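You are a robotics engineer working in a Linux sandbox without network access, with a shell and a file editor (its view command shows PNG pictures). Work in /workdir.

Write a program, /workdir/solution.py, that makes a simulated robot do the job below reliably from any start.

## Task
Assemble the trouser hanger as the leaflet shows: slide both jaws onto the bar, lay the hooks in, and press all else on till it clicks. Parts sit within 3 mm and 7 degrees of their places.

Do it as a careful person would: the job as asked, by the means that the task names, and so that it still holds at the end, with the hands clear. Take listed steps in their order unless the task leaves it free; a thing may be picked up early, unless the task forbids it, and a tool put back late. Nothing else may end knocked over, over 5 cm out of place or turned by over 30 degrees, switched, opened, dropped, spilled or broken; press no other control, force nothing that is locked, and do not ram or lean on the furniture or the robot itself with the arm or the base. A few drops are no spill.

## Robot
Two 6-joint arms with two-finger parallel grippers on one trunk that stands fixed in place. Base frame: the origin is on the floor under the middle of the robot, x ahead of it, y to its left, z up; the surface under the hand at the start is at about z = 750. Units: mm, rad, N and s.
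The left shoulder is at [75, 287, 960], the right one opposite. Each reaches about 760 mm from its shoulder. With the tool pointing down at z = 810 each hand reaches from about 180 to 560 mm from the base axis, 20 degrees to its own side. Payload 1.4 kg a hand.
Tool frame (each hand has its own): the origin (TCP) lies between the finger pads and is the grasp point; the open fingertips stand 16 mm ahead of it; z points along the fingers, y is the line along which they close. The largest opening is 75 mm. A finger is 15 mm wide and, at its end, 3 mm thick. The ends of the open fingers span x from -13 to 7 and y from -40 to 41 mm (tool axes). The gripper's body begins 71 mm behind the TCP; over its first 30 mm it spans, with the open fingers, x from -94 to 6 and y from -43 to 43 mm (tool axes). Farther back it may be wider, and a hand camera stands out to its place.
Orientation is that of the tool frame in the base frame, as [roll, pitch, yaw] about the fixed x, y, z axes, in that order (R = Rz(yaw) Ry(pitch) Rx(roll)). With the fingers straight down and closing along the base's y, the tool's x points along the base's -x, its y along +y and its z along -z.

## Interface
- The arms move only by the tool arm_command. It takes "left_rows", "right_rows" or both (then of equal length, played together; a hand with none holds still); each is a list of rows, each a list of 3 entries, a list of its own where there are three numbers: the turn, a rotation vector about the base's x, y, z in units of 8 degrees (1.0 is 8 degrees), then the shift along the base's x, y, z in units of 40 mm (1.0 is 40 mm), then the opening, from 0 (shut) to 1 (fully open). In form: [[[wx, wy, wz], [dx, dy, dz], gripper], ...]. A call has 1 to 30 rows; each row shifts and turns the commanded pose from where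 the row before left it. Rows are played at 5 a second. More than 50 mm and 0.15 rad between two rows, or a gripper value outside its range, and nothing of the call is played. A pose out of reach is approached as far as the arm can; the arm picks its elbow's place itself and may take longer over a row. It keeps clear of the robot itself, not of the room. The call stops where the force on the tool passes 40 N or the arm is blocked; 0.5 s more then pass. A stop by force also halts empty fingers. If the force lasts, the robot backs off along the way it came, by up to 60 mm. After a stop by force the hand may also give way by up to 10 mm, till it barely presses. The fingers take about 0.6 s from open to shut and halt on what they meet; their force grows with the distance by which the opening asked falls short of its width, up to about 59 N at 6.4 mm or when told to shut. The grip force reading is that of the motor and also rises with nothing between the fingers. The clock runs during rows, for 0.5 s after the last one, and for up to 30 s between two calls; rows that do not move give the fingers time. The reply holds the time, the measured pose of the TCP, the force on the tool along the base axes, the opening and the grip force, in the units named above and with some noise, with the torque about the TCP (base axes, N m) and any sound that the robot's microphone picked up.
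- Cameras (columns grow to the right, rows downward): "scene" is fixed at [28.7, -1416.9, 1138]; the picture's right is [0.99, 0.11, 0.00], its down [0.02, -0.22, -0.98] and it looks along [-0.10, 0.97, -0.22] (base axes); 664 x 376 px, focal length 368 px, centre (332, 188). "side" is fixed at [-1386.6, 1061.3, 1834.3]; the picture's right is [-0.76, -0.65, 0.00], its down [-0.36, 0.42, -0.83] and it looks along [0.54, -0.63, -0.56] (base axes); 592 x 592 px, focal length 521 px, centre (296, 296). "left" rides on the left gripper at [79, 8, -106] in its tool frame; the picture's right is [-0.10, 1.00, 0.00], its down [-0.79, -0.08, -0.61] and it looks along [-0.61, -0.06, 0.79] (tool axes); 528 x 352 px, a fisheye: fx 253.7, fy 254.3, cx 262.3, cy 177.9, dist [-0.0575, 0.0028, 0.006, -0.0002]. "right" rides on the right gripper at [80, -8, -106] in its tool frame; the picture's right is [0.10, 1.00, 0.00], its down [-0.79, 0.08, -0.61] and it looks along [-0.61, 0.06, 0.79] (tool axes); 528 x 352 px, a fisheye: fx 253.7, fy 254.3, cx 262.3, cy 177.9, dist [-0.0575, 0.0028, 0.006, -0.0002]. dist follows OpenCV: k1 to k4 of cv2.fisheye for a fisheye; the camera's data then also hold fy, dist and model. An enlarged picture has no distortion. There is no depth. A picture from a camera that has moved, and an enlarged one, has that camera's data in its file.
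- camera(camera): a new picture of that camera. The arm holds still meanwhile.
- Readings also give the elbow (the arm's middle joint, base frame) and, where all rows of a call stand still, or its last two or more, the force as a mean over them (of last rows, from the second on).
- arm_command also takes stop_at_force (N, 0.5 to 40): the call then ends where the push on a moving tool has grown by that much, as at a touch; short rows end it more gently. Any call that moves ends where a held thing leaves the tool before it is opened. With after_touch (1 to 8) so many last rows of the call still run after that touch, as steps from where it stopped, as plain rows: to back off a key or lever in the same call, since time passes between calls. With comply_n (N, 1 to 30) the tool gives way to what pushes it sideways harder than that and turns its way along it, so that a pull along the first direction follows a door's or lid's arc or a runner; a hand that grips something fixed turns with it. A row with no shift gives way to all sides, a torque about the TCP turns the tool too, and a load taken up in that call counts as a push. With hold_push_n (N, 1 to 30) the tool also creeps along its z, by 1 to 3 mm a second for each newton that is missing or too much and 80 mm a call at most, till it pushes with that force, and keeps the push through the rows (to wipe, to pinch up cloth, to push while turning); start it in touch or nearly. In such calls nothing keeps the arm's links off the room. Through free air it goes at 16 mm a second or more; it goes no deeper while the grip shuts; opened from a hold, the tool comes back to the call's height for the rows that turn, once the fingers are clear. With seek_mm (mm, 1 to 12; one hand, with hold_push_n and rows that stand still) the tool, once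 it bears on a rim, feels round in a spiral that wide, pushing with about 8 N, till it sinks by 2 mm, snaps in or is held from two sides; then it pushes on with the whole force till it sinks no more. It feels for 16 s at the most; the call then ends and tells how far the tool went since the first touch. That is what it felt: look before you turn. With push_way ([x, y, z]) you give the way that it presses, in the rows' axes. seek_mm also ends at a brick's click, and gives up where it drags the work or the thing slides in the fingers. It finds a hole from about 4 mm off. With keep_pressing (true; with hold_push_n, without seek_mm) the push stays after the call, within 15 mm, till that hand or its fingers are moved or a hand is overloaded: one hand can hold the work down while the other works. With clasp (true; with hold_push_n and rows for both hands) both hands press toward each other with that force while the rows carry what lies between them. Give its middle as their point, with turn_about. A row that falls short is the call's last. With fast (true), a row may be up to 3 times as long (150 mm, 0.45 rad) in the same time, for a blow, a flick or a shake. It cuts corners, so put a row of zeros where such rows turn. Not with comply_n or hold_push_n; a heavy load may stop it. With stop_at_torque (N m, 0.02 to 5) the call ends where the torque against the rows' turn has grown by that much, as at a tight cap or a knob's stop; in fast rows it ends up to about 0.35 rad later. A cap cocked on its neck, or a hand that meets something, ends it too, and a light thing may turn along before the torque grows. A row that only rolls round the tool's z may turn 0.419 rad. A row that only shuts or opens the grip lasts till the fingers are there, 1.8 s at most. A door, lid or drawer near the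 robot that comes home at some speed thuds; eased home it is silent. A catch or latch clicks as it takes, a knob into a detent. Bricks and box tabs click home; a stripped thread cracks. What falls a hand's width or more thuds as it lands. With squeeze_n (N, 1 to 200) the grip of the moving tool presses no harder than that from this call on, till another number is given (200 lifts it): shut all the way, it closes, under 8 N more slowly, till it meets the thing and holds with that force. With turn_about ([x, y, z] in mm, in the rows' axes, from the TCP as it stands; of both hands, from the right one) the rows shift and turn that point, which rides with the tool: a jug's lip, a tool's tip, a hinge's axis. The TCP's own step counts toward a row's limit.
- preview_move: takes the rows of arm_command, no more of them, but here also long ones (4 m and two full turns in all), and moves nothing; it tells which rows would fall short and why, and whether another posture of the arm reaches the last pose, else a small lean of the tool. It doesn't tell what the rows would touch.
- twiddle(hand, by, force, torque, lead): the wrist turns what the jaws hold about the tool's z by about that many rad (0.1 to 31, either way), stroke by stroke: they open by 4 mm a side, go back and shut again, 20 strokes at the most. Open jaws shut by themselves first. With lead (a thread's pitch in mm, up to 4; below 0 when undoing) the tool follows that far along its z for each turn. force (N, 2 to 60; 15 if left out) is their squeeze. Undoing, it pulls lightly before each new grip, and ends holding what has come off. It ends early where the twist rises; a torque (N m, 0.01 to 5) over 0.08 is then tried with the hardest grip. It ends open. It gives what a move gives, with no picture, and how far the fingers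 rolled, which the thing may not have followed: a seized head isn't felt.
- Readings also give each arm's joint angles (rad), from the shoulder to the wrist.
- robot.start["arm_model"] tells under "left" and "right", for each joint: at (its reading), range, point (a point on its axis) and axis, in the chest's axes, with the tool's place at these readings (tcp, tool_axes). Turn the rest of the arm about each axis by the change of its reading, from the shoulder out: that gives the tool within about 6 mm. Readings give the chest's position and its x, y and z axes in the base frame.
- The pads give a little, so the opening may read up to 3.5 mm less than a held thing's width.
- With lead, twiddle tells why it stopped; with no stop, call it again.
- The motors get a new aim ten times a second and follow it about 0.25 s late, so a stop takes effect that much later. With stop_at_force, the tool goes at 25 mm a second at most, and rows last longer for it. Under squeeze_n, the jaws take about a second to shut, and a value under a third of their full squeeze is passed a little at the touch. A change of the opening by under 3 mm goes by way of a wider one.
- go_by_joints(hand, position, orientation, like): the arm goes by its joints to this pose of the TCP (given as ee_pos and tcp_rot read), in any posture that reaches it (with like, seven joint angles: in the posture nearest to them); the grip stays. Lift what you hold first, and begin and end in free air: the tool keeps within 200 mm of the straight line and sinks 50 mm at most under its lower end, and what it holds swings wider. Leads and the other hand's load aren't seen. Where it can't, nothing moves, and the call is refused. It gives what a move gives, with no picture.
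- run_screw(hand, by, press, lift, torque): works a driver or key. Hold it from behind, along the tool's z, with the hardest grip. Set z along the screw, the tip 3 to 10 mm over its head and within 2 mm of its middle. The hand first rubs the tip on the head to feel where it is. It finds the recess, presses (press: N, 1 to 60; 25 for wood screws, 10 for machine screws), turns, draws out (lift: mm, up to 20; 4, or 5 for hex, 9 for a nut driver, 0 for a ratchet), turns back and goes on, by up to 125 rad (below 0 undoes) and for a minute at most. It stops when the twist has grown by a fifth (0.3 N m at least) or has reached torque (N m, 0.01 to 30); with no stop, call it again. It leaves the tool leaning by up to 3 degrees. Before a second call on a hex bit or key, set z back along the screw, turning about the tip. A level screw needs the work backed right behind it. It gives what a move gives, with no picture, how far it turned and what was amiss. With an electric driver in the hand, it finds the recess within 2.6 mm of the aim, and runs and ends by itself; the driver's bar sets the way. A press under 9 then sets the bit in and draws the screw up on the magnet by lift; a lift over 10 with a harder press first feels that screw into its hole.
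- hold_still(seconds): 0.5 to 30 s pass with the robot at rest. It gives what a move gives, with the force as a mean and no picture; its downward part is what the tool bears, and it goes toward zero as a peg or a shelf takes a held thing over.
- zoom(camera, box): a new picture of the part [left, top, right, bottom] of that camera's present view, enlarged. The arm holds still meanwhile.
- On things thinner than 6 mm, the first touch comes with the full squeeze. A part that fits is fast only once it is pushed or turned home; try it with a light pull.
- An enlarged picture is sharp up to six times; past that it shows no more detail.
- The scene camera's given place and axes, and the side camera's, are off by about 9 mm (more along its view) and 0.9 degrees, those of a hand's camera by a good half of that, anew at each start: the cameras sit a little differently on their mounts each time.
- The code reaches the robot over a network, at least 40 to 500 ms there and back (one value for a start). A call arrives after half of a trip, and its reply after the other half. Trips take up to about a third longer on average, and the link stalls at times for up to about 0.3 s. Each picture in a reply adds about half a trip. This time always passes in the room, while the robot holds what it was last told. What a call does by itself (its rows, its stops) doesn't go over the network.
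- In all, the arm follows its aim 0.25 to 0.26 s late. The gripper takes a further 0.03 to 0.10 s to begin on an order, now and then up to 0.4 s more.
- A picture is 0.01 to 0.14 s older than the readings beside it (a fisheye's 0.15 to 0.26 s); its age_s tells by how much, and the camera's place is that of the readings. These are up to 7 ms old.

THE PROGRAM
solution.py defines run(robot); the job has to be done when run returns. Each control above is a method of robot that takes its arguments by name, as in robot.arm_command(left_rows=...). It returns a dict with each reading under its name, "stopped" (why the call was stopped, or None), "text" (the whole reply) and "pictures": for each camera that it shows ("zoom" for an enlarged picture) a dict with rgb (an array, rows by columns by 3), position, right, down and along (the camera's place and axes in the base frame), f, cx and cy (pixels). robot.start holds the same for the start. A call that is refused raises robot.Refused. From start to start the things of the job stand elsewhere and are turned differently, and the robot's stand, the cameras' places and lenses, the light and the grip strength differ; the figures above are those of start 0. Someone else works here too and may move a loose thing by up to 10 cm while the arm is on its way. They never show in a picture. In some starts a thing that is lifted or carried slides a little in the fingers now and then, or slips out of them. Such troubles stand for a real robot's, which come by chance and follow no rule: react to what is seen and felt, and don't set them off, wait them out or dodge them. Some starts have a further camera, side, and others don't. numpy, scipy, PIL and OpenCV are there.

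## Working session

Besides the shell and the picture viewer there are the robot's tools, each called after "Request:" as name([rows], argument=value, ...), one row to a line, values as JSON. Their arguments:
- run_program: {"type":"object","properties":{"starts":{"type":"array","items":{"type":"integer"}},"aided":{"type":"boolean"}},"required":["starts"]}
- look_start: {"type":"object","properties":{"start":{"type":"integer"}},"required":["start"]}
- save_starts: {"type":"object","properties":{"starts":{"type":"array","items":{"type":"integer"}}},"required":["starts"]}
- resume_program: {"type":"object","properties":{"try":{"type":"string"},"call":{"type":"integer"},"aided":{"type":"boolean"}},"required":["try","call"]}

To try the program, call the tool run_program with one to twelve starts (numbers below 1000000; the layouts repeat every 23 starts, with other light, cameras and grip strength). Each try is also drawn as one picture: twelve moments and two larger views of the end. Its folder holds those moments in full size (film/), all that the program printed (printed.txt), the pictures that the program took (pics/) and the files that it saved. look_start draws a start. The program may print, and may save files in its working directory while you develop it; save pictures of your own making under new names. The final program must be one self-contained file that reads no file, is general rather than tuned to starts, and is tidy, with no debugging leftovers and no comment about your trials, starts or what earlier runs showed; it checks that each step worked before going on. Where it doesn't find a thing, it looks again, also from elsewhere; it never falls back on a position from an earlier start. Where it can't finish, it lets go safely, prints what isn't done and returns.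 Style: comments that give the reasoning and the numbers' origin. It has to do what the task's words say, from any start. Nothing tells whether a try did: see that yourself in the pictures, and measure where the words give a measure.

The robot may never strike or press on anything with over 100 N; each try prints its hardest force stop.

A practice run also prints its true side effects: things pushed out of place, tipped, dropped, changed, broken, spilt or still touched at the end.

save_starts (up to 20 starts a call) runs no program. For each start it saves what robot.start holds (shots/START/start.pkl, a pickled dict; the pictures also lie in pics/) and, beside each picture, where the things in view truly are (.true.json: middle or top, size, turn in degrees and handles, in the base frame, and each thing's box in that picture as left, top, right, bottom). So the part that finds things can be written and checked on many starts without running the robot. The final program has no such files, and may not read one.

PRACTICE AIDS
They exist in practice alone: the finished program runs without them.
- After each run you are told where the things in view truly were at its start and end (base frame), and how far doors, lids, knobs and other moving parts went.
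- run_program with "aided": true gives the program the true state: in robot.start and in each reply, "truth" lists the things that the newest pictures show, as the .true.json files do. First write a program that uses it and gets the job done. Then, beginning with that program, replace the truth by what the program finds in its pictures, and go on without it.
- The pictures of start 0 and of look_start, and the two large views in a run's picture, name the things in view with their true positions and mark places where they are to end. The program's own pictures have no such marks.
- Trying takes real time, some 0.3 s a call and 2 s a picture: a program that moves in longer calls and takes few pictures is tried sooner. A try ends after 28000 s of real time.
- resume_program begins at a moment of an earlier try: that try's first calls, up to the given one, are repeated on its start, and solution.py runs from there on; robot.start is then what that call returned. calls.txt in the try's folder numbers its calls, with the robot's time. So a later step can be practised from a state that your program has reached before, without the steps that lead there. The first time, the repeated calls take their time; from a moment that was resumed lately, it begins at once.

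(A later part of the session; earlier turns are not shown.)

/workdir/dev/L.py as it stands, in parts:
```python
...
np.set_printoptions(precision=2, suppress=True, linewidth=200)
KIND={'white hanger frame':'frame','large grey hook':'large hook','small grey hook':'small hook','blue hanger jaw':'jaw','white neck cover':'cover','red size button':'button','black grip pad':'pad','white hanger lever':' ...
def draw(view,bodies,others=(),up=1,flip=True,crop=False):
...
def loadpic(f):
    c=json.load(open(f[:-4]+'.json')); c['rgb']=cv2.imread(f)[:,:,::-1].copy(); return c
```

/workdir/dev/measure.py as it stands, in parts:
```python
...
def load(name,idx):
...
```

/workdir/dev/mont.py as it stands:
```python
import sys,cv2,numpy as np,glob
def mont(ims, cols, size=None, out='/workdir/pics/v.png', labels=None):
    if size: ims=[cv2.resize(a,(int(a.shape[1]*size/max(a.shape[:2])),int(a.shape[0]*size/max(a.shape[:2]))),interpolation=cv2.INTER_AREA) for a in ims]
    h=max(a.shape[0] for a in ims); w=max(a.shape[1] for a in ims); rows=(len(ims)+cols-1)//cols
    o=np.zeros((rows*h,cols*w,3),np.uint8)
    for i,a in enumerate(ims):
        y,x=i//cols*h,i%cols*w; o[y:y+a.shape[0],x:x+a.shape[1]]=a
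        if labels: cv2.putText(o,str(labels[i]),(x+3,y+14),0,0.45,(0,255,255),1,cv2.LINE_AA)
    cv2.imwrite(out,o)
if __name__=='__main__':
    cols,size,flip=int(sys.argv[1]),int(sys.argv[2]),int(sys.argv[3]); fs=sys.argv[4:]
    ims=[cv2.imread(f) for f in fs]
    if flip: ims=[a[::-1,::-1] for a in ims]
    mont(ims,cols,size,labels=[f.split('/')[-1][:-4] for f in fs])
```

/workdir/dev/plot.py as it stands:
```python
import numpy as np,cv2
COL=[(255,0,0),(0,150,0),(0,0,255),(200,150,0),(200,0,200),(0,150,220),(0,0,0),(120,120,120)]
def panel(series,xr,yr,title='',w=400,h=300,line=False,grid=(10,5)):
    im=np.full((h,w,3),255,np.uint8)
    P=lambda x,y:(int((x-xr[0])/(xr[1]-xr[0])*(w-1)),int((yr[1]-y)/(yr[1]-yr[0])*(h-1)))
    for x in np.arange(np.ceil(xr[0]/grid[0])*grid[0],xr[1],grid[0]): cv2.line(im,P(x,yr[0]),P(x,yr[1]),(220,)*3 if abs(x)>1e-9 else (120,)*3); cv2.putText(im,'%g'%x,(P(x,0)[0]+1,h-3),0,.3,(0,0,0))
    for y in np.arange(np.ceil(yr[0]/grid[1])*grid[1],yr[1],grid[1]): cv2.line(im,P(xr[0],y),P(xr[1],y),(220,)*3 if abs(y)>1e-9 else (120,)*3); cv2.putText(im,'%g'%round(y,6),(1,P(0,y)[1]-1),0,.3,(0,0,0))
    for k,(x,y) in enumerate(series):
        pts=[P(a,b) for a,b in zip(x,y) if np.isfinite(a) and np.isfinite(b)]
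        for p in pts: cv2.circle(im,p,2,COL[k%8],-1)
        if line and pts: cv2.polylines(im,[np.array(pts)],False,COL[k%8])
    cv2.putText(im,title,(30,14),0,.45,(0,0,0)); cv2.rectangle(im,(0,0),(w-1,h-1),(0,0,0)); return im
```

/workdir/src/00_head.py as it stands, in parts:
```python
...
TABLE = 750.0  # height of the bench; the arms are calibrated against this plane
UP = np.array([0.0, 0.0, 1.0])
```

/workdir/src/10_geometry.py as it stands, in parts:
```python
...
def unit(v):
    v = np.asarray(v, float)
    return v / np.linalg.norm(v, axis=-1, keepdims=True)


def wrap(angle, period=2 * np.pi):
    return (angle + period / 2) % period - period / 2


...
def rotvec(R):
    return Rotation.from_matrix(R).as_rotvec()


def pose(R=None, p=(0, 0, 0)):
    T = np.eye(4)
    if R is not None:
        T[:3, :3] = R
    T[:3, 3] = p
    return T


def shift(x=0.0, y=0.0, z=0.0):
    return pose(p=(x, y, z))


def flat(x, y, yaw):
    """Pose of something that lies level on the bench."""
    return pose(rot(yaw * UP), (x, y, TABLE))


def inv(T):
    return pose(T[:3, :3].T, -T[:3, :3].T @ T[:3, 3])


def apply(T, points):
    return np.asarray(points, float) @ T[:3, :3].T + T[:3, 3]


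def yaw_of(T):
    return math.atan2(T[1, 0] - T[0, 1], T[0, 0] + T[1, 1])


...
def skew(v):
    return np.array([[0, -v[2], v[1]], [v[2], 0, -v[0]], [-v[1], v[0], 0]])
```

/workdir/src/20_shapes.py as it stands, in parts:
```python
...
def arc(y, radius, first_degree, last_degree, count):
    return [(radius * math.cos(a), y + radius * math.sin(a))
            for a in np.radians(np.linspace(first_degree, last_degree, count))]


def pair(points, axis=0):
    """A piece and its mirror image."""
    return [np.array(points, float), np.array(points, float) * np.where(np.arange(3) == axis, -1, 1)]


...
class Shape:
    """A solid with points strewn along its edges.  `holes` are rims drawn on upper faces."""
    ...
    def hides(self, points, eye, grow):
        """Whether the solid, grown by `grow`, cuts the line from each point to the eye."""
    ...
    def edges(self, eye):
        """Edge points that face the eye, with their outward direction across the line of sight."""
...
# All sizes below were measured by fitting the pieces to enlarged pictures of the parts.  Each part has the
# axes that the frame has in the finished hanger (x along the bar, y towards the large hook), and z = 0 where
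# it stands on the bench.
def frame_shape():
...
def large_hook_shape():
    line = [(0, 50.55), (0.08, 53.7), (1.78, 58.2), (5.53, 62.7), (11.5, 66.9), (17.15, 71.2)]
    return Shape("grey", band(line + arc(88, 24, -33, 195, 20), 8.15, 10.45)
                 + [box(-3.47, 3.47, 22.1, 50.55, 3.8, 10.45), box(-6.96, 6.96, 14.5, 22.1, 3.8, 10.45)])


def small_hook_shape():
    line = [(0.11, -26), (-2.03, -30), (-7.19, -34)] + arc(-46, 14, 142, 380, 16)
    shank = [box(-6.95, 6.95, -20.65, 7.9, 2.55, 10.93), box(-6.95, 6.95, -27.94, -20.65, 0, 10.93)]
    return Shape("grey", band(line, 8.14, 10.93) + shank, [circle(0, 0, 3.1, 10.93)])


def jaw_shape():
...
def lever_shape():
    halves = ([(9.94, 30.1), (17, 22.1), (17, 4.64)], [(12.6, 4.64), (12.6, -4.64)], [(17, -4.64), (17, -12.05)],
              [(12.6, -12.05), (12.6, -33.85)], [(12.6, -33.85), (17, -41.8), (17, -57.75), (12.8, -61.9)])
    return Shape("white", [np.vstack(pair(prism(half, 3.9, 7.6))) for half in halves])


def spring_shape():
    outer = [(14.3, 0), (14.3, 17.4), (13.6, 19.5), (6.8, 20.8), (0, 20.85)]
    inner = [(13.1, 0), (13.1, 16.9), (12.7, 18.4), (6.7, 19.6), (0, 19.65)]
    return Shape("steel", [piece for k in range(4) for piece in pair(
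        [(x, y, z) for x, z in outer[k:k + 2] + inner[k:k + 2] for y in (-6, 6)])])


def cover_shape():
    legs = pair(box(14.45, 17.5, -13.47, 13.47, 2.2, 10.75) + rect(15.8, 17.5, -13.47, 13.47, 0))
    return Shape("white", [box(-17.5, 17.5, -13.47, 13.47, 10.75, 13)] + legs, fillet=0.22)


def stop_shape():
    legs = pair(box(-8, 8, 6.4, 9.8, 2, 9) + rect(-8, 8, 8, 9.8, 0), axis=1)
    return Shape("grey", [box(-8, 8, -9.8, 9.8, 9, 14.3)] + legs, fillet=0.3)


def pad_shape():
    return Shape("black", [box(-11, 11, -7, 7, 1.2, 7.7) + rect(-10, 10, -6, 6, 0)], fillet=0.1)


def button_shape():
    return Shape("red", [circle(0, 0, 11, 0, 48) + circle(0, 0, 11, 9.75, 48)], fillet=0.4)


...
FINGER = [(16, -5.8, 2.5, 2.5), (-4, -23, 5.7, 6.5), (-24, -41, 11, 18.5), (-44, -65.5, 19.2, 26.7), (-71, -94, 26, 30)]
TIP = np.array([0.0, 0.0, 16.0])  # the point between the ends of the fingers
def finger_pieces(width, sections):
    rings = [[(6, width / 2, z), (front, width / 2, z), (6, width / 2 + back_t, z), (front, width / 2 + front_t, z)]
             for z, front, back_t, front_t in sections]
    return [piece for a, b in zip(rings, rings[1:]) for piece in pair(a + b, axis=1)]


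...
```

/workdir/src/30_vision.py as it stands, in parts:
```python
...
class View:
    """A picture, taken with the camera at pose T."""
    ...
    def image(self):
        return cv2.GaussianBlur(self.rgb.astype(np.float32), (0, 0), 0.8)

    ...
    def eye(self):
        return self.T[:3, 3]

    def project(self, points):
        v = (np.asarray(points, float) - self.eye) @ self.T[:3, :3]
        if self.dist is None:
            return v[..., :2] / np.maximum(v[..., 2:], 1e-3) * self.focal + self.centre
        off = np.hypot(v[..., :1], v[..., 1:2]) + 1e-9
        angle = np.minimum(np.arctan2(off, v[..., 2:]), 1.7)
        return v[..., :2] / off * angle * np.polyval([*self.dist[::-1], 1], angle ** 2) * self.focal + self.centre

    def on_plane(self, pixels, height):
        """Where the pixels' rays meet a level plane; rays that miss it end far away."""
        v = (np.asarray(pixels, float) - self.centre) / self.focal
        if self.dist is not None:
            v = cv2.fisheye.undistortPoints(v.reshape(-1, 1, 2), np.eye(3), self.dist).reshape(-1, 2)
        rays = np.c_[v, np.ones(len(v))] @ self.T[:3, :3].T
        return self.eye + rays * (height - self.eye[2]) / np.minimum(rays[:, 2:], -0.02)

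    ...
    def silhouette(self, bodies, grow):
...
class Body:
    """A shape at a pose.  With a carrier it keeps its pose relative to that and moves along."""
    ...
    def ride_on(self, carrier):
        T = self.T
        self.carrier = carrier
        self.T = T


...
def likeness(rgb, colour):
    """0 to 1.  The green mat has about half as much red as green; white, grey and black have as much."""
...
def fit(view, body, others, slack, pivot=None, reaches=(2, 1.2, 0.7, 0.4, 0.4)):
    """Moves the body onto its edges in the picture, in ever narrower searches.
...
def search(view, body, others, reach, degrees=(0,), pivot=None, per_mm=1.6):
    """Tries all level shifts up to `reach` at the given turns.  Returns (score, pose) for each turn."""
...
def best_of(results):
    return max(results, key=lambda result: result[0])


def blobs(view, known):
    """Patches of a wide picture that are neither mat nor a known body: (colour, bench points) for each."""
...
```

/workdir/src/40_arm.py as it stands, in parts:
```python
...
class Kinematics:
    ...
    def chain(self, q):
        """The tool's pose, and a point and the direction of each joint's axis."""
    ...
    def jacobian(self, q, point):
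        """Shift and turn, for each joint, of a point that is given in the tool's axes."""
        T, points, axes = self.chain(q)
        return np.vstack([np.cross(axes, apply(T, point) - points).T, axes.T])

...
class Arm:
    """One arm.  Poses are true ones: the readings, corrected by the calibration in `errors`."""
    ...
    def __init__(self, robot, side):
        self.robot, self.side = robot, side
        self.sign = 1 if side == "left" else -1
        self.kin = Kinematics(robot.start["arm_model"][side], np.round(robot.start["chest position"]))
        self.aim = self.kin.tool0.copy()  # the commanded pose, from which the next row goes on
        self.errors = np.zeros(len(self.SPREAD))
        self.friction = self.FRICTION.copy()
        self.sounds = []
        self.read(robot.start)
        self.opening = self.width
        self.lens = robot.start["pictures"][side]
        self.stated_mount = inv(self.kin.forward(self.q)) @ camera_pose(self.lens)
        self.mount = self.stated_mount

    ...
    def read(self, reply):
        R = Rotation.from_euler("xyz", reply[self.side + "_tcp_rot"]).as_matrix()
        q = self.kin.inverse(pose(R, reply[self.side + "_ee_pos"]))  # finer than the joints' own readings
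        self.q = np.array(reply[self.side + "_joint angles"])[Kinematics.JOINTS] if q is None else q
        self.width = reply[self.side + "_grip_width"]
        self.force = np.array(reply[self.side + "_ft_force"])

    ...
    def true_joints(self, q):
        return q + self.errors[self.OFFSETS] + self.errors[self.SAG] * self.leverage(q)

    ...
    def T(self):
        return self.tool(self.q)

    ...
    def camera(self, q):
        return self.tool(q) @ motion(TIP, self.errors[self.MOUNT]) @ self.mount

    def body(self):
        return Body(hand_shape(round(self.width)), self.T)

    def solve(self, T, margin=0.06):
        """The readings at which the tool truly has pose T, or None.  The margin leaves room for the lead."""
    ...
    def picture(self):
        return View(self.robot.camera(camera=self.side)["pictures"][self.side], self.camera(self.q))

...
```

```bash
cd /workdir; sed -i 's/        self.opening = self.width$/        self.opening = 75.0/' src/40_arm.py; cat >> dev/L.py <<'E'
class _R: pass
def replay(run):
    D=pickle.load(open(f'/workdir/runs/{run}/data.pkl','rb')); r=_R(); r.start=D['start']
    fs=[f for f in sorted(glob.glob(f'/workdir/runs/{run}/pics/*.png')) if not os.path.basename(f).startswith('000')]
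    L=[l for l in D['log'] if l['what'] in('wide','fingers','blob')]; assert len(L)==len(fs),(len(L),len(fs))
    for l,f in zip(L,fs): l['file']=f
    return D,{s:Arm(r,s) for s in('left','right')}
GOOD=(0,1,2,3,4,5,6,8,10,11)
E
cat > /tmp/a.py <<'E'
exec(open('/workdir/dev/L.py').read())
R=[]
for s in GOOD:
    D,A=replay(f'011_start{s}'); R+=[(l['q']-l['goal'])*1000 for l in D['log'] if l['what']=='move']
    if s in(2,):
        for l in D['log']:
            if l['what']=='press': print((l['aim']-l['q'])*1000,l['tip'],l['f'], A['left'].kin.jacobian(l['q'],TIP)[:3].T@l['f']/1000)
    P=[l for l in D['log'] if l['what']=='press']; print(s,np.array([l['f'][2] for l in P]).round().astype(int),P[-1]['tip'])
print(np.std(R,0),np.abs(R).max(0))
E
python3 /tmp/a.py
```

```text
0 [ 3  2  2  2  2  4  2  2  2  6  9 12 15 18 22 24 28 29] [305.47 209.38 741.57]
1 [ 2  2  2  2  2  3  2  1  2  4  7 12 15 18 21 24 26 29] [302.81 353.4  743.5 ]
[-0.24 26.39  1.25 -1.64  1.19 -0.24] [440.46 299.19 794.59] [-3.1  0.6  3.1] [-0.23 -0.6   0.55  0.93  0.11 -0.03]
[-0.33 26.1   1.02 -2.12  1.   -0.33] [436.83 299.19 787.3 ] [-2.8 -0.2  2.4] [ 0.08 -0.37  0.6   0.83 -0.04  0.01]
[-0.9  26.22  0.61 -2.83  0.22 -0.9 ] [432.99 299.1  780.21] [-1.8 -0.3  2.3] [ 0.11 -0.49  0.28  0.58 -0.06  0.01]
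[-0.99 19.96 -0.45 -4.51  0.06 -0.99] [427.33 299.11 770.94] [-5.3 -0.3  1.9] [ 0.11  0.34  1.68  1.46 -0.06  0.01]
[-0.54 20.47  1.34 -5.81  1.22 -0.53] [423.93 299.09 764.56] [-4.2  0.2  1.2] [-0.07  0.41  1.4   1.14  0.03 -0.01]
[-0.63 19.71  0.75 -7.46  1.05 -0.62] [419.16 299.09 757.5 ] [-4.6  0.3  2.1] [-0.1   0.22  1.44  1.3   0.05 -0.01]
[-0.4  27.45  1.15 -7.6   1.03 -0.4 ] [416.77 299.19 753.42] [-0.4 -0.4  2.7] [ 0.14 -0.83 -0.22  0.3  -0.07  0.02]
[ -1.03  41.88   4.66 -11.54   0.11  -1.02] [415.97 299.11 752.34] [-4.5  0.3  6.2] [-0.1  -1.15  0.87  1.6   0.05 -0.01]
[ -0.79  62.01   3.95 -10.95   0.08  -0.79] [415.87 299.21 752.24] [-6.3  0.1 10.2] [-0.03 -2.12  1.01  2.36  0.02 -0.  ]
[ -0.17  76.75  11.85 -18.6    1.    -0.17] [415.89 299.29 752.15] [-4.9 -0.1 13.1] [ 0.04 -3.38  0.08  2.25 -0.02  0.  ]
[ -0.09  87.47  26.64 -34.11   1.17  -0.09] [415.74 299.29 752.27] [-3.7 -0.2 14.9] [ 0.07 -4.23 -0.6   2.13 -0.04  0.01]
[ -0.79 101.13  36.34 -44.47   0.09  -0.78] [415.52 299.21 752.29] [-2.3  0.  18.7] [ 0.   -5.8  -1.62  2.12 -0.   -0.  ]
[ -0.79 112.69  49.79 -58.48   0.1   -0.78] [415.38 299.21 752.41] [-0.9 -0.4 22.2] [ 0.14 -7.26 -2.58  2.11 -0.07  0.02]
[ -0.48 126.95  58.24 -68.2    0.23  -0.48] [414.97 299.31 752.43] [-0.1  0.1 25.4] [-0.04 -8.49 -3.26  2.23  0.02 -0.01]
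[  0.75 132.99  74.28 -90.27   0.82   0.74] [412.66 299.7  751.79] [ 0.6 -0.4 28.3] [ 0.14 -9.54 -3.77  2.45 -0.07  0.02]
2 [ 3  2  2  2  1  2  3  6 10 13 15 19 22 25 28] [412.66 299.7  751.79]
3 [ 2  2  2  3  1  2  2  5  8 11 12 16 19 21 24 25 29] [410.11 261.59 741.23]
4 [ 2  2  2  3  2  3  2  2  2  6  9 13 15 19 21 26 28 29] [299.61 298.47 746.14]
5 [ 2  2  3  2  2  3  2  2  6  9 12 16 20 21 25 28] [309.77 171.66 748.76]
6 [ 3  2  2  2  2  3  2  3  3  6 10 13 15 20 22 25 29] [304.52 227.53 746.43]
8 [ 2  2  2  3  3  2  4  6 10 13 16 19 22 24 27 29] [414.05 373.22 746.37]
10 [ 2  0  2  2  3  3  2  3  4  9 11 14 16 21 24 27 29] [303.2  336.17 746.79]
11 [ 2  1  2  3  2  2  2  2  3  7 10 14 16 20 23 26 28 30] [322.95 281.71 745.22]
[3.02 6.38 8.69 5.03 3.6  3.73] [10.78 20.38 34.28 18.55 10.38  8.24]
```

```bash
cd /workdir; cat > /tmp/a.py <<'E'
exec(open('/workdir/dev/L.py').read())
ims=[]
for s in GOOD:
    D,A=replay(f'011_start{s}'); out=[]
    for l in D['log']:
        if l['what']=='fingers':
            a=A[l['side']]; v=View(loadpic(l['file']),a.mount)
            tips=Body(Shape('black',finger_pieces(l['w'],[(16,-5.8,2.5,2.5),(2,-17.8,4.5,5)]),fillet=0.6,spacing=0.3),np.eye(4))
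            rest=Body(Shape('black',finger_pieces(l['w']-3,[(3,-20,8,8)]+FINGER[2:]),spacing=20),np.eye(4)); rest.ride_on(tips)
            tips.T=best_of(search(v,tips,[rest],14))[1]
            f=fit(v,tips,[rest],[9,9,9,.3,.3,.5],TIP,(3,2,1.2,.7,.5,.4))
            out.append([*apply(tips.T,TIP)-TIP,f.share,*np.degrees(rotvec(tips.T[:3,:3]))])
            if len(out)==1 and s in(0,8):
                im=draw(v,[tips],[rest],3,False)
                for sg in(-1,1):
                    u=(v.project(apply(tips.T,[0,sg*39,10]))*3).astype(int); ims.append(np.pad(im,((200,200),(200,200),(0,0)))[u[1]+30:u[1]+370,u[0]+60:u[0]+340])
    out=np.array(out); print(s,out[:3].mean(0),np.ptp(out[:3,:3],axis=0),out[3:].mean(0),np.ptp(out[3:,:3],axis=0))
mont(ims,4)
E
python3 /tmp/a.py
```

```text
0 [ 2.22  1.34 -2.76  0.81 -0.05 -0.02  0.28] [0.03 0.   0.06] [-0.22  2.06  6.65  0.84  0.03 -0.02 -0.05] [0.19 0.01 0.13]
1 [ 0.24 -2.13 -2.44  0.84  0.02 -0.01 -0.04] [0.01 0.02 0.05] [ 5.56 -5.8  -1.96  0.67  0.04 -0.01 -0.21] [3.37 1.75 5.99]
2 [ 1.66 -4.83 -0.19  0.8   0.09 -0.01 -0.28] [0.43 0.04 0.14] [-3.97 -2.2  -2.21  0.81 -0.03 -0.02  0.09] [0.02 0.02 0.01]
3 [-1.48  2.71  4.21  0.83  0.05 -0.02 -0.15] [0.09 0.01 0.  ] [ 1.24  1.38 -1.04  0.84 -0.01 -0.02  0.04] [0.17 0.03 0.04]
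4 [-0.36 -5.34 -4.22  0.55  0.04 -0.01 -0.18] [16.08  4.56  4.68] [-0.91  1.24  3.56  0.83 -0.01 -0.02  0.07] [0.31 0.04 0.17]
5 [ 7.33 -1.3   0.76  0.83 -0.   -0.02  0.05] [0.09 0.01 0.02] [ 1.1   4.21 -0.67  0.85 -0.01 -0.02  0.12] [0.17 0.01 0.16]
6 [ 8.84  1.87 -2.95  0.83 -0.03 -0.02  0.15] [0.04 0.02 0.01] [ 3.33 -5.48 -1.61  0.84 -0.06 -0.03  0.24] [0.15 0.01 0.17]
8 [-0.95 -1.9   2.63  0.83  0.12 -0.02 -0.36] [0.11 0.04 0.24] [-0.65 -4.8  -4.98  0.85  0.   -0.01  0.05] [0.14 0.01 0.05]
10 [ 6.73  4.67 -0.32  0.84  0.02 -0.02 -0.01] [0.05 0.03 0.12] [ 0.63 -5.33  1.67  0.87  0.08 -0.02 -0.3 ] [0.19 0.04 0.05]
11 [ 3.58 -7.62 -1.63  0.6  -0.02 -0.01  0.11] [3.19 2.94 6.98] [-9.06 -3.48  2.98  0.8   0.04 -0.01 -0.23] [0.41 0.04 0.03]
```

View /workdir/pics/v.png

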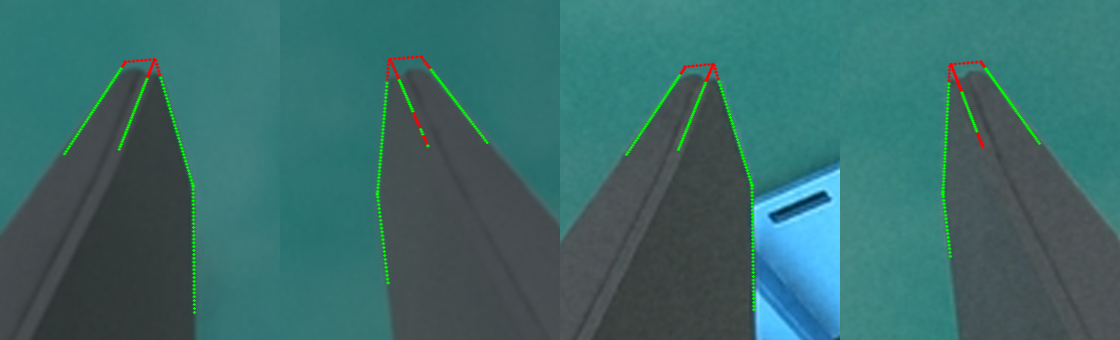

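```bash
cd /workdir; cat >> src/20_shapes.py <<'E'


def fingertips_shape(width):
    """The last 14 mm of the fingers, with the rounded corner that the hand's camera sees as their point."""
    face = [(4.2, 16, 2.5), (6, 14, 2.8), (-5.8, 16, 2.5), (6, 2, 4.5), (-17.8, 2, 5)]
    return Shape("black", pair([(x, width / 2 + y, z) for x, z, thick in face for y in (0, thick)], axis=1),
                 fillet=0.6, spacing=0.3)
E
cat > /tmp/a.py <<'E'
exec(open('/workdir/dev/L.py').read())
SH=dict(zip(['frame','large hook','small hook','jaw','lever','spring','cover','stop','pad','button'],[f() for f in(frame_shape,large_hook_shape,small_hook_shape,jaw_shape,lever_shape,spring_shape,cover_shape,stop_shape,pad_shape,button_shape)]))
PER=dict(spring=180,cover=180,stop=180,pad=180,button=10)
def recognise(view,others,colour,patch):
    (x,y),r=cv2.minEnclosingCircle(patch[:,:2].astype(np.float32)); out=[]
    for name,sh in SH.items():
        if (sh.colour if sh.colour in('blue','red') else 'white')!=colour or not 0.55*sh.radius<r<1.3*sh.radius+10: continue
        b=Body(sh,flat(x,y,0)@shift(*-sh.middle[:2]))
        R=search(view,b,others,8+0.25*sh.radius,range(0,PER.get(name,360),10),per_mm=min(1.6,6/sh.radius**0.6))
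        sc=np.array([s for s,_ in R]); peaks=[i for i in np.argsort(-sc) if sc[i]>=max(sc[i-1],sc[(i+1)%len(sc)]) and sc[i]>0.8*sc.max()][:3]
        for i in peaks:
            b=Body(sh,R[i][1]); s2,b.T=best_of(search(view,b,others,2+0.04*sh.radius,(-5,-2.5,0,2.5,5),per_mm=min(1.6,10/sh.radius**0.6)))
            f=fit(view,b,others,[30,30,25,3,3,10],reaches=(3,2,1.5,1,.6,.5))
            out.append((f.share,name,b,sc[i],s2,f.count))
    return sorted(out,key=lambda o:-o[0])
ALL={}
for s in map(int,sys.argv[1:]):
    D,A=replay(f'011_start{s}'); t=time.time(); tr=[t for t in D['start']['truth'] if t['name'] in KIND]; ALL[s]=[]
    for l in D['log']:
        if l['what']!='blob': continue
        a=A[l['side']]; a.q=l['q']; v=View(loadpic(l['file']),a.camera(a.q)); o=recognise(v,[a.body()],l['colour'],l['P'])
        ALL[s].append((l,[(x[0],x[1],x[2].T,x[3],x[4],x[5]) for x in o]))
    print(s,time.time()-t); pickle.dump((ALL[s],tr),open(f'/tmp/rec{s}.pkl','wb'))
E
export OMP_NUM_THREADS=1 OPENBLAS_NUM_THREADS=1; python3 /tmp/a.py 0 1 2 3 4 & python3 /tmp/a.py 5 6 8 10 11; wait
cat > /tmp/b.py <<'E'
exec(open('/tmp/a.py').read().split('ALL={}')[0])
ok={};bad={};dz=[]
for s in GOOD:
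    R,tr=pickle.load(open(f'/tmp/rec{s}.pkl','rb'))
    for l,o in R:
        c=l['P'].mean(0); first=True
        for n,(sh,name,T,s1,s2,cnt) in enumerate(o):
            m=[t for t in tr if KIND[t['name']]==name and np.hypot(*(t['centre'][:2]-apply(T,SH[name].middle)[:2]))<40 and abs(wrap(t['yaw']-np.degrees(yaw_of(T)),PER.get(name,360)))<8]
            if m:
                if first: ok.setdefault(name,[]).append((sh,s1,n)); dz.append(apply(T,SH[name].middle)-m[0]['centre'])
                first=False
            else: bad.setdefault(name,[]).append((sh,s1,n))
for k in SH:
    o=np.array(ok[k]); b=np.array(bad.get(k,[(0,0,0)])); print(k,len(o),'notfirst',(o[:,2]>0).sum(),'share',np.percentile(o[:,0],[0,10,25,50,90]),'coarse',np.percentile(o[:,1],[0,10,50]),'| bad',len(b),np.sort(b[:,0])[-4:],np.percentile(b[:,1],[50,90]))
print(np.std(dz,0),np.abs(dz).max(0))
E
python3 /tmp/b.py
```

```text
0 14.27311897277832
1 14.110636949539185
2 17.065435886383057
3 18.22244358062744
4 12.24673318862915
5 14.288298606872559
6 17.056363582611084
8 19.2115261554718
10 14.645813941955566
11 17.194464445114136
frame 39 notfirst 3 share [0.12 0.34 0.71 0.87 0.95] coarse [0.28 0.48 0.62] | bad 30 [0.59 0.6  0.61 0.62] [0.47 0.62]
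large hook 22 notfirst 0 share [0.69 0.93 0.95 0.97 0.98] coarse [0.47 0.64 0.75] | bad 366 [0.32 0.33 0.36 0.37] [0.3  0.36]
small hook 31 notfirst 3 share [0.24 0.87 0.94 0.97 0.99] coarse [0.31 0.47 0.76] | bad 353 [0.44 0.48 0.55 0.63] [0.37 0.43]
jaw 64 notfirst 0 share [0.37 0.52 0.67 0.84 0.96] coarse [0.34 0.44 0.63] | bad 89 [0.49 0.49 0.51 0.53] [0.32 0.55]
lever 59 notfirst 2 share [0.28 0.82 0.9  0.94 0.97] coarse [0.35 0.63 0.82] | bad 309 [0.57 0.57 0.58 0.58] [0.38 0.68]
spring 43 notfirst 2 share [0.59 0.79 0.83 0.88 0.97] coarse [0.51 0.54 0.6 ] | bad 409 [0.76 0.8  0.82 0.85] [0.38 0.46]
cover 19 notfirst 0 share [0.88 0.91 0.92 0.93 0.99] coarse [0.53 0.6  0.83] | bad 471 [0.73 0.73 0.83 0.86] [0.31 0.42]
stop 55 notfirst 1 share [0.85 0.91 0.93 0.96 0.99] coarse [0.57 0.68 0.75] | bad 344 [0.92 0.96 0.96 0.99] [0.38 0.51]
pad 57 notfirst 1 share [0.68 0.78 0.82 0.9  0.98] coarse [0.38 0.59 0.7 ] | bad 302 [0.84 0.86 0.94 0.95] [0.46 0.69]
button 27 notfirst 0 share [0.96 0.96 0.96 0.97 0.97] coarse [0.71 0.75 0.82] | bad 1 [0] [0. 0.]
[9.02 8.59 6.4 ] [32.28 37.36 24.83]
```

```bash
cd /workdir; cat > /tmp/b.py <<'E'
exec(open('/tmp/a.py').read().split('ALL={}')[0])
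ims=[];lab=[]; br={}
for s in GOOD:
    R,tr=pickle.load(open(f'/tmp/rec{s}.pkl','rb')); D,A=replay(f'011_start{s}')
    for l,o in R:
        if not o: continue
        sh,name,T,s1,s2,cnt=o[0]
        m=[t for t in tr if KIND[t['name']]==name and np.hypot(*(t['centre'][:2]-apply(T,SH[name].middle)[:2]))<40 and abs(wrap(t['yaw']-np.degrees(yaw_of(T)),PER.get(name,360)))<8]
        a=A[l['side']]; a.q=l['q']
        if (not m and sh>0.6) or (m and sh<0.5) or (m and name=='spring' and sh<0.8):
            v=View(loadpic(l['file']),a.camera(a.q)); ims.append(draw(v,[Body(SH[name],T)],[a.body()])); lab.append('%d %s %.2f %s z%.0f'%(s,name,sh,'ok' if m else 'BAD',T[2,3]-750))
        if m and sh>0.7:
            v=View(loadpic(l['file']),a.camera(a.q)); M=v.silhouette([Body(SH[name],T)],0)&~v.silhouette([a.body()],10); mat=likeness(v.image,'mat')>.5
            br.setdefault(name,[]).append(np.percentile(v.image[M][:,1],75)/np.median(v.image[mat][:,1]))
print(len(ims)); mont(ims[:32],8,200,labels=lab)
for k,v in br.items(): print(k,np.percentile(v,[0,10,50,90,100]))
E
python3 /tmp/b.py
```

```text
36
large hook [1.4  1.53 1.58 1.64 1.72]
cover [1.76 2.12 2.32 2.53 2.68]
stop [1.44 1.54 1.62 1.74 2.04]
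lever [1.73 2.05 2.35 2.5  2.74]
jaw [1.44 1.51 1.64 1.74 1.86]
pad [0.53 0.57 0.62 0.69 0.73]
frame [1.89 1.99 2.37 2.62 2.66]
spring [1.62 1.75 1.93 2.05 2.18]
small hook [1.49 1.54 1.63 1.78 1.83]
button [0.72 0.77 0.83 0.98 1.29]
```

View /workdir/pics/v.png

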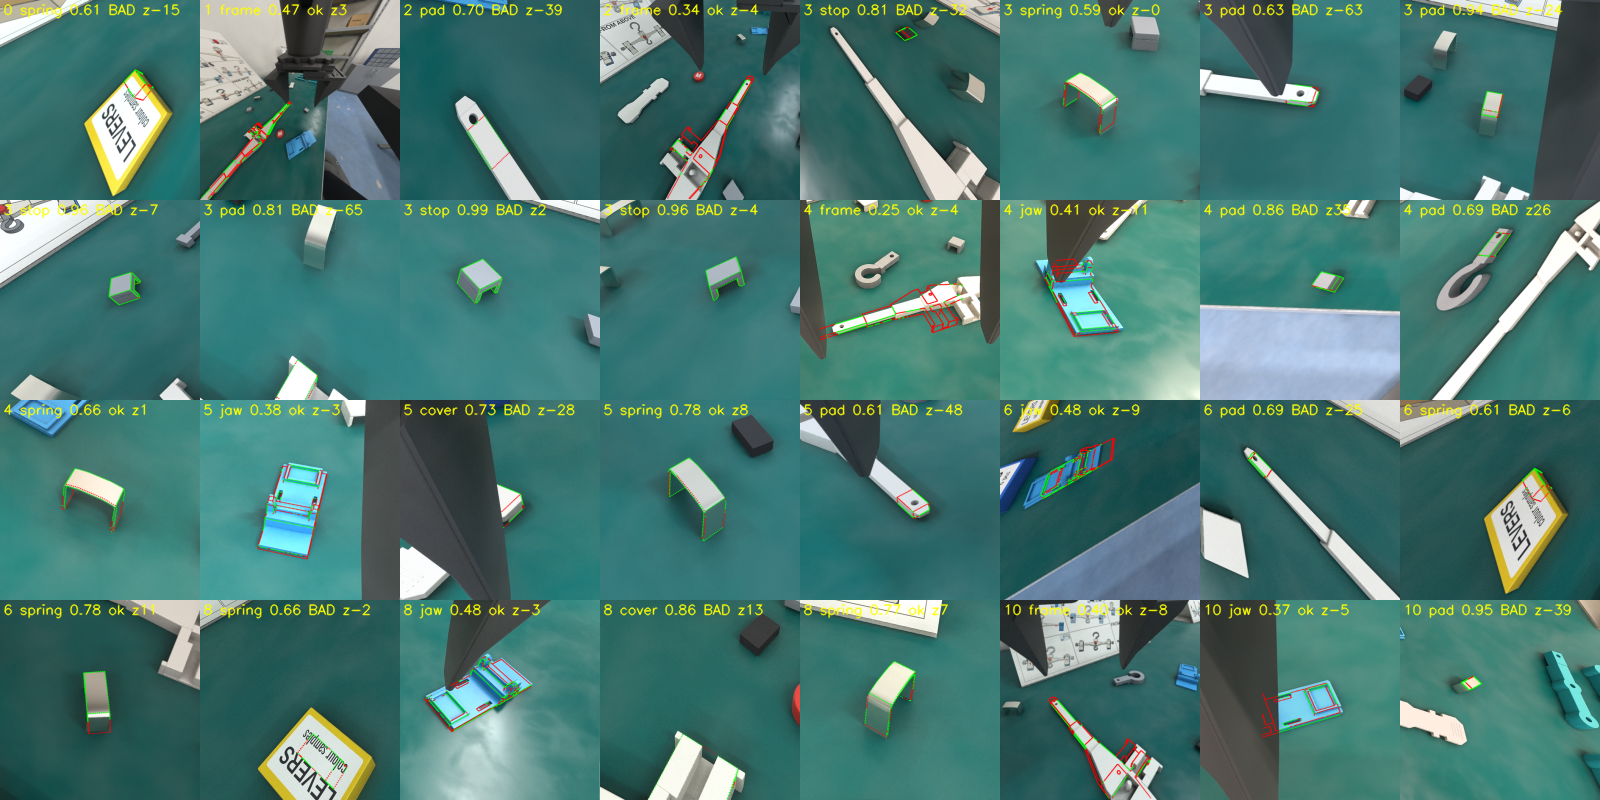

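```bash
cd /workdir/src; cat > 25_kinds.py <<'E'
# --------------------------------------------------------------------------------------
# The kinds of part, and how each can be gripped
# --------------------------------------------------------------------------------------

# A hold, in the part's axes: the middle of the faces that are pinched, the height of the fingers' lowest
# point, the direction in which they close (degrees from x), and whether it leaves room to seat the part.
Hold = collections.namedtuple("Hold", "x y z closing width seats", defaults=[False])
# `period` is the turn, in degrees, after which the part looks and fits the same.
Kind = collections.namedtuple("Kind", "name shape period holds")


def ring_holds(y, radius, band_degrees):
    across = [Hold(0, y, 3, closing, 2 * radius + 8, closing == 0) for closing in (0, -18, -36)]
    return across + [Hold(*arc(y, radius, degrees, degrees, 1)[0], 3, degrees, 8) for degrees in band_degrees]


FRAME = Kind("frame", frame_shape(), 360, [Hold(0, 27, 3, 0, 28)] + [Hold(x, 0, 3, 90, 16) for x in (-68, 68)])
SMALL_HOOK = Kind("small hook", small_hook_shape(), 360, ring_holds(-46, 14, ()) + [Hold(0, -10, 3, 0, 14)])
LARGE_HOOK = Kind("large hook", large_hook_shape(), 360,
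                  ring_holds(88, 24, range(30, 180, 30)) + [Hold(0, 37, 3, 0, 7)])
BUTTON = Kind("button", button_shape(), 15, [Hold(0, 0, 3.5, 0, 22, True)])
COVER = Kind("neck cover", cover_shape(), 180, [Hold(0, 0, 4.5, 0, 35, True), Hold(0, 0, 4.5, 90, 27)])
JAW = Kind("jaw", jaw_shape(), 360, [Hold(0, 0, 11.5, 0, 36, True), Hold(0, 0, 5, 90, 20)])
PAD = Kind("pad", pad_shape(), 180, [Hold(0, 0, 3.3, 0, 22, True), Hold(0, 0, 2.5, 90, 14, False)])
STOP = Kind("end stop", stop_shape(), 180, [Hold(0, 0, 5, 90, 20, True), Hold(0, 0, 5, 0, 16)])
LEVER = Kind("lever", lever_shape(), 360,
             [Hold(0, -25, 2, 0, 25, True), Hold(0, 13, 2, 0, 34), Hold(0, -50, 2, 0, 34)])
SPRING = Kind("spring", spring_shape(), 180, [Hold(0, 0, 9, 0, 29, True), Hold(0, 0, 10, 90, 12)])
KINDS = [FRAME, SMALL_HOOK, LARGE_HOOK, BUTTON, COVER, JAW, PAD, STOP, LEVER, SPRING]
TWINS = [JAW, PAD, STOP, LEVER, SPRING]
E
cat >> 30_vision.py <<'E'


def enclosing_ball(patch):
    (x, y), radius = cv2.minEnclosingCircle(patch[:, :2].astype(np.float32))
    return np.array([x, y, patch[0, 2]]), radius


def share_in_sight(view, body, others):
    """How much of the body is in the picture and not behind one of the others."""
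    points = apply(body.T, body.shape.points[::len(body.shape.points) // 60])
    seen = view.inside(view.project(points))
    for other in others:
        if other is not body:
            seen &= ~other.shape.hides(apply(inv(other.T), points), apply(inv(other.T), view.eye), -0.5)
    return seen.mean()


def has_its_shade(view, body, others):
    """Against the mat's green, black is about 0.6 times as bright, grey 1.6, steel 1.9 and white 2.3."""
    low, high = dict(black=(0, 1.05), grey=(1.05, 9), steel=(0.9, 9), white=(1.3, 9)).get(body.shape.colour, (0, 9))
    green = view.image[::2, ::2, 1]
    own = green[(view.silhouette([body], 0) & ~view.silhouette(others, 2))[::2, ::2]]
    mat = green[likeness(view.image[::2, ::2], "mat") > 0.9]
    return len(own) > 0 and len(mat) > 0 and low < np.percentile(own, 75) / np.median(mat) < high


def find(view, kind, centre, reach, others):
    """The best poses of one kind near `centre`, at any turn, as (share of edges found, body)."""
    shape = kind.shape
    start = Body(shape, flat(*centre[:2], 0) @ shift(*-shape.middle[:2]))
    coarse = 6 / shape.radius ** 0.6  # so coarse that a turn of 5 degrees moves no edge by much over a pixel
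    results = search(view, start, others, reach, range(0, kind.period, 10), per_mm=coarse)
    scores = np.array([score for score, _ in results])
    peaks = (scores >= np.roll(scores, 1)) & (scores >= np.roll(scores, -1)) & (scores > max(0.8 * scores.max(), 0.33))
    found = []
    for i in [i for i in np.argsort(-scores) if peaks[i]][:3]:
        body = Body(shape, results[i][1])
        body.T = best_of(search(view, body, others, 2 + shape.radius / 25, (-5, -2.5, 0, 2.5, 5), None, 1.5 * coarse))[1]
        reaches = [r for r in (9, 7, 5, 4, 3) if r < shape.radius / 10] + [3, 2, 1.5, 1, 0.6, 0.5]
        share = fit(view, body, others, [30, 30, 25, 3, 3, 10], reaches=reaches).share
        if (share > 0.55 and abs(body.T[2, 3] - TABLE) < 35 and share_in_sight(view, body, others) > 0.55
                and has_its_shade(view, body, others)):
            found.append((share, body))
    return found


def recognise(view, colour, patch, others):
    """The kind and the pose of the part in a patch, or None."""
    centre, radius = enclosing_ball(patch)
    found = []
    for kind in KINDS:
        size = kind.shape.radius
        if (kind.shape.colour if kind.shape.colour in ("blue", "red") else "white") == colour \
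                and 0.55 * size < radius < 1.3 * size + 10:
            for share, body in find(view, kind, centre, 8 + size / 4, others):
                # A mere corner of something larger can find most of a small part's edges.
                fills_patch = (np.linalg.norm(view.project(patch) - view.project(body.centre), axis=1).max()
                               < np.linalg.norm(view.project(apply(body.T, kind.shape.corners))
                                                - view.project(body.centre), axis=1).max() * (1 + 5 / size))
                if share > (0.65 if fills_patch else 0.85):
                    found.append((share, kind, body.T))
    return best_of(found)[1:] if found else None
E
cat > 50_bench.py <<'E'
# --------------------------------------------------------------------------------------
# What is known of the bench
# --------------------------------------------------------------------------------------

class Part(Body):
    def __init__(self, kind, T):
        super().__init__(kind.shape, T)
        self.kind = kind
        self.seat = None  # its place in the hanger, once it is there
        self.stay = object()  # stands for its present stay at one spot; renewed whenever it may have moved
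        self.sighting = None

    def touched(self):
        self.stay, self.sighting = object(), None


def levelled(T, eye, middle):
    """Pose T, slid along the line of sight till it lies on the bench: a picture tells distance least well."""
    centre = apply(T, middle)
    x, y, _ = eye + (centre - eye) * (TABLE + middle[2] - eye[2]) / (centre[2] - eye[2])
    return flat(x, y, yaw_of(T)) @ shift(*-middle[:2])


Sighting = collections.namedtuple("Sighting", "arm q shape stay relative")


def calibrate(arms, sightings):
    """Finds the arms' errors such that each part lies on the bench, and at one spot for all who saw it."""
    size = len(Arm.SPREAD)
    marks, records = {}, []
    for s in sightings:
        long = s.shape.radius > 100  # both ends of the frame count, as it also shows its direction well
        for k, point in enumerate([(0, 0, 8)] + [(x, 0, 6) for x in (-140, 140)] if long else [s.shape.middle]):
            records.append((s, point, marks.setdefault((s.stay, k), len(marks))))
    spots = np.full((len(marks), 2), np.nan)
    for softness in (12, 4, 3):
        H = np.diag(np.r_[np.tile(1 / Arm.SPREAD ** 2, len(arms)), np.full(spots.size, 1e-6)])
        gradient = np.r_[np.concatenate([-arm.errors / Arm.SPREAD ** 2 for arm in arms]), np.zeros(spots.size)]
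        for _, group in itertools.groupby(records, lambda record: id(record[0].q)):
            group = list(group)
            arm, q = group[0][0][:2]
            camera, leverage = arm.camera(q), arm.leverage(q)
            tool, points, axes = arm.kin.chain(arm.true_joints(q))
            for s, point, mark in group:
                seen = apply(camera @ s.relative, point)
                if np.isnan(spots[mark, 0]):
                    spots[mark] = seen[:2]
                joints = np.cross(axes, seen - points).T
                J = np.hstack([joints, joints * leverage, np.eye(3), -skew(seen - arm.kin.shoulder), tool[:3, :3],
                               -skew(seen - apply(tool, TIP)) @ tool[:3, :3], -np.eye(3)[:, :2]])
                # Distance follows from the apparent size, whose edges are good to about 0.1 mm.
                ray, distance = unit(seen - camera[:3, 3]), np.linalg.norm(seen - camera[:3, 3])
                noise_along = distance * (0.004 + 0.12 / s.shape.radius)
                W = np.linalg.inv((0.5 + 0.002 * distance) ** 2 * np.eye(3) + noise_along ** 2 * np.outer(ray, ray))
                miss = np.r_[spots[mark], TABLE + point[2]] - seen
                W /= 1 + miss @ W @ miss / softness ** 2 if arm.errors.any() else 1
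                index = np.r_[arms.index(arm) * size + np.arange(size), len(arms) * size + 2 * mark + np.arange(2)]
                H[np.ix_(index, index)] += J.T @ W @ J
                gradient[index] += J.T @ W @ miss
        change = np.linalg.solve(H, gradient)
        for k, arm in enumerate(arms):
            arm.errors = arm.errors + change[k * size:(k + 1) * size]
        spots += change[len(arms) * size:].reshape(-1, 2)


def find_fingertips(arm):
    """Where the camera sits, from where it sees the fingertips: (share of edges found, its pose in the tool)."""
    view = arm.zoom(arm.tip, 48)
    view.T = arm.stated_mount
    tips = Body(fingertips_shape(arm.width), np.eye(4))
    roots = Body(Shape("black", finger_pieces(arm.width - 3, [(3, -20, 8, 8)] + FINGER[2:]), spacing=20), np.eye(4))
    roots.ride_on(tips)
    results = []
    for farther in (0, -4, 4, -8, 8, -12, 12):
        tips.T = pose(p=farther * unit(TIP - view.eye))
        for reach in (18, 4):
            tips.T = best_of(search(view, tips, [roots], reach))[1]
        share = fit(view, tips, [roots], [9, 9, 9, 0.3, 0.3, 0.5], TIP, (2, 2, 1.2, 0.7, 0.5, 0.4)).share
        results.append((share, inv(tips.T) @ view.T))
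    return best_of(results)


class Bench:
    """The parts that were found, and a map of where bare mat has been seen."""

    CELL, CORNER, CELLS = 2.0, np.array([0.0, -750.0]), (500, 750)

    def __init__(self, arms):
        self.arms, self.parts, self.sightings = arms, [], []
        self.mat = np.zeros(self.CELLS, np.uint8)

    def cells(self, points):
        index = np.clip((points[:, :2] - self.CORNER) // self.CELL, 0, np.array(self.CELLS) - 1).astype(int)
        return index[:, 0], index[:, 1]

    def paint(self, layer, points, value, margin):
        hull = cv2.convexHull(np.stack(self.cells(points)[::-1], axis=1).astype(np.int32))
        cv2.fillConvexPoly(layer, hull, value)
        cv2.polylines(layer, [hull], True, value, max(1, round(2 * margin / self.CELL)))

    def loose(self, kind):
        return [part for part in self.parts if part.kind is kind and part.seat is None]

    def note_mat(self, view, hand):
        """Glare, parts and fingers can only hide the mat, so one picture that shows it is enough."""
        shown = cv2.erode(((likeness(view.image, "mat") > 0.5) & ~view.silhouette([hand], 3)).astype(np.uint8), None)
        index = np.argwhere(self.mat == 0)
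        points = np.c_[(index + 0.5) * self.CELL + self.CORNER, np.full(len(index), TABLE)]
        steep = np.linalg.norm(points - view.eye, axis=1) < 1.8 * (view.eye[2] - TABLE)
        index, pixels = index[steep], view.project(points[steep])
        inside = view.inside(pixels)
        self.mat[tuple(index[inside].T)] = shown[tuple(pixels[inside].astype(int).T[::-1])]

    def note(self, arm, part, relative):
        """Takes in a sighting of a part that lies on the bench; it also serves to calibrate the arm."""
        part.sighting = Sighting(arm, arm.q, part.shape, part.stay, relative)
        self.sightings.append(part.sighting)
        calibrate(self.arms, self.sightings)
        for known in self.parts:
            if known.sighting is not None:
                camera = known.sighting.arm.camera(known.sighting.q)
                known.T = levelled(camera @ known.sighting.relative, camera[:3, 3], known.shape.middle)

    def scan(self, arm, again=False):
        """Examines the patches in the hand's view; those of known parts only if asked to look `again`."""
        wide = arm.picture()
        patches = [(colour, wide.project(patch)) for colour, patch in blobs(wide, [arm.body()])]
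        below = wide.project(wide.eye - UP)
        # The nearest come first: what they tell of the arm's errors helps with the others.
        for colour, pixels in sorted(patches, key=lambda p: np.linalg.norm(p[1].mean(axis=0) - below)):
            wide.T = arm.camera(arm.q)
            patch = wide.on_plane(pixels, TABLE + 8)
            centre, radius = enclosing_ball(patch)
            area = cv2.contourArea(patch[:, :2].astype(np.float32))
            if not (80 < area < 9000 and radius < (190 if area > 2500 else 70)):
                continue
            if np.linalg.norm(centre - wide.eye) > min(1.6 * (wide.eye[2] - TABLE), 430):
                continue
            view = arm.zoom(centre, radius + 15)
            found = recognise(view, colour, patch, [arm.body()])
            if found:
                kind, T = found
                self.note(arm, self.identify(kind, levelled(T, view.eye, kind.shape.middle), arm), inv(view.T) @ T)
        wide.T = arm.camera(arm.q)
        return wide

    def identify(self, kind, T, arm):
        """The known part that lies like this, give or take the arms' errors, or else a new one."""
        new = Part(kind, T)
        for part in sorted(self.loose(kind), key=lambda p: np.linalg.norm(p.centre - new.centre)):
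            in_this_picture = part.sighting is not None and part.sighting.q is arm.q
            turn = wrap(np.degrees(yaw_of(part.T) - yaw_of(T)), kind.period)
            if np.linalg.norm(part.centre - new.centre) < (10 if in_this_picture else 45) and abs(turn) < 10:
                return part
            if kind not in TWINS:  # there is only one, so it has been moved
                part.touched()
                return part
        self.parts.append(new)
        return new
E
cd ..; cat > /tmp/a.py <<'E'
exec(open('/workdir/dev/L.py').read())
ims=[]
for s in map(int,sys.argv[1:]):
    D,A=replay(f'011_start{s}'); t=time.time(); tr=[t for t in D['start']['truth'] if t['name'] in KIND]; B=Bench(list(A.values())); L=D['log']; W=[]; sh=[]
    for a in A.values():
        R=[]
        for l in L:
            if l['what']=='fingers' and l['side']==a.side and len(R)<2:
                a.width=l['w']; a.zoom=lambda *x:View(loadpic(l['file']),None); R.append(find_fingertips(a))
        a.mount=best_of(R)[1]; sh+=[r[0] for r in R]+[np.linalg.norm(apply(inv(R[0][1]),TIP)-apply(inv(R[1][1]),TIP))]
    for l in L:
        if l['what']!='wide': continue
        a=A[l['side']]; a.q=l['q']; Z=[loadpic(m['file']) for m in L if m['what']=='blob' and (m['q']==l['q']).all()]
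        a.picture=lambda:View(loadpic(l['file']),a.camera(a.q))
        def zoom(c,r):
            V=[View(z,a.camera(a.q)) for z in Z] or [a.picture()]; v=min(V,key=lambda v:np.linalg.norm(v.project(c)-264)+200*abs(np.log(v.focal[0]*r/np.linalg.norm(c-v.eye)/240))); return v
        a.zoom=zoom; W.append((a,a.q,B.scan(a)))
    for a,q,v in W: a.q=q; v.T=a.camera(q); B.note_mat(v,a.body())
    E=[];P=[];extra=[]
    for p in B.parts:
        m=min([t for t in tr if KIND[t['name']]==p.kind.name.replace('neck ','').replace('end ','')],key=lambda t:np.linalg.norm(t['centre']-p.centre))
        if np.linalg.norm(m['centre']-p.centre)<30: E.append((p.centre-m['centre'])[:2]); P.append(p.centre[:2]); m['hit']=1
        else: extra.append((p.kind.name,p.centre))
    E=np.array(E); P=np.c_[np.array(P)-[450,0],np.ones(len(P))]; c=np.linalg.lstsq(P,E,rcond=None)[0]
    pr=[l for l in L if l['what']=='press' and l['f'][2]>5.5][0]; T=A['left'].tool(pr['q']); low=apply(T,[[4.2,0,16],[-5.8,0,16]])[:,2].min()
    print(s,'%.0fs'%(time.time()-t),np.array(sh),len(B.parts),len(B.sightings),'missing',[t['name'] for t in tr if 'hit' not in t],extra,'off',c[2],'lin',c[:2].ravel()*100,'res',(E-P@c).std(0),'touch %.1f'%(low-750))
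    im=B.mat*120
    for p in B.parts:
        for pc in p.shape.pieces: B.paint(im,apply(p.T,pc),255,0)
    cv2.imwrite(f'/tmp/map{s}.png',im[50:450])
E
export OMP_NUM_THREADS=1 OPENBLAS_NUM_THREADS=1; python3 /tmp/a.py 0 1 2 3 4 & python3 /tmp/a.py 5 6 8 10 11; wait; python3 dev/mont.py 3 500 1 /tmp/map{0,1,3,4,8,10}.png
```

```text
0 17s [0.97 0.93 0.04 0.96 0.97 0.17] 14 40 missing ['grey end stop'] [] off [-9.33  4.73] lin [-0.55  1.05 -0.94 -0.15] res [0.65 0.59] touch 0.7
1 17s [0.97 0.99 0.05 0.98 1.   0.05] 13 39 missing ['white neck cover', 'wide steel spring'] [] off [-10.03  -0.29] lin [-0.6   0.58  0.17 -0.3 ] res [0.86 0.89] touch 0.6
2 16s [0.94 0.82 0.42 0.97 0.94 0.04] 16 40 missing [] [('spring', array([ 286.08, -176.86,  760.42]))] off [11.29 -3.92] lin [-0.13 -0.98  1.04 -0.06] res [0.45 0.24] touch -0.5
3 18s [0.99 0.99 0.05 0.94 0.95 0.12] 15 42 missing [] [('end stop', array([ 592.77, -113.16,  757.15]))] off [-3.06  5.46] lin [-0.36  1.76 -1.99 -0.34] res [0.38 0.93] touch -0.5
4 14s [0.91 0.98 0.04 0.98 0.96 0.19] 13 35 missing ['white neck cover', 'red size button'] [] off [-7.71 -5.44] lin [-0.55 -1.39  1.31 -0.08] res [0.55 1.  ] touch 0.2
5 18s [0.97 0.98 0.02 0.98 0.98 0.11] 13 34 missing ['large grey hook', 'blue hanger jaw'] [] off [-4.43 -3.2 ] lin [-0.55 -1.35  1.17 -0.05] res [0.5 0.6] touch 0.8
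6 20s [0.99 0.98 0.03 0.99 0.97 0.08] 15 43 missing [] [] off [-13.61  -5.49] lin [-0.36 -1.41  1.63 -0.54] res [0.93 1.2 ] touch 1.1
8 20s [0.97 0.96 0.15 0.97 0.97 0.03] 15 49 missing [] [] off [ 4.19 -6.56] lin [-0.31 -1.73  1.5  -0.13] res [0.71 0.46] touch 0.8
10 16s [0.99 0.95 0.03 0.97 0.99 0.15] 14 38 missing ['blue hanger jaw'] [] off [-7.95 -4.26] lin [-0.35 -1.56  1.49 -0.22] res [0.62 0.39] touch 0.3
11 17s [0.96 0.87 0.06 0.98 0.98 0.1 ] 14 38 missing ['wide steel spring'] [] off [-4.9  -3.78] lin [-0.08 -0.63  1.21 -0.05] res [0.64 0.7 ] touch -0.8
```

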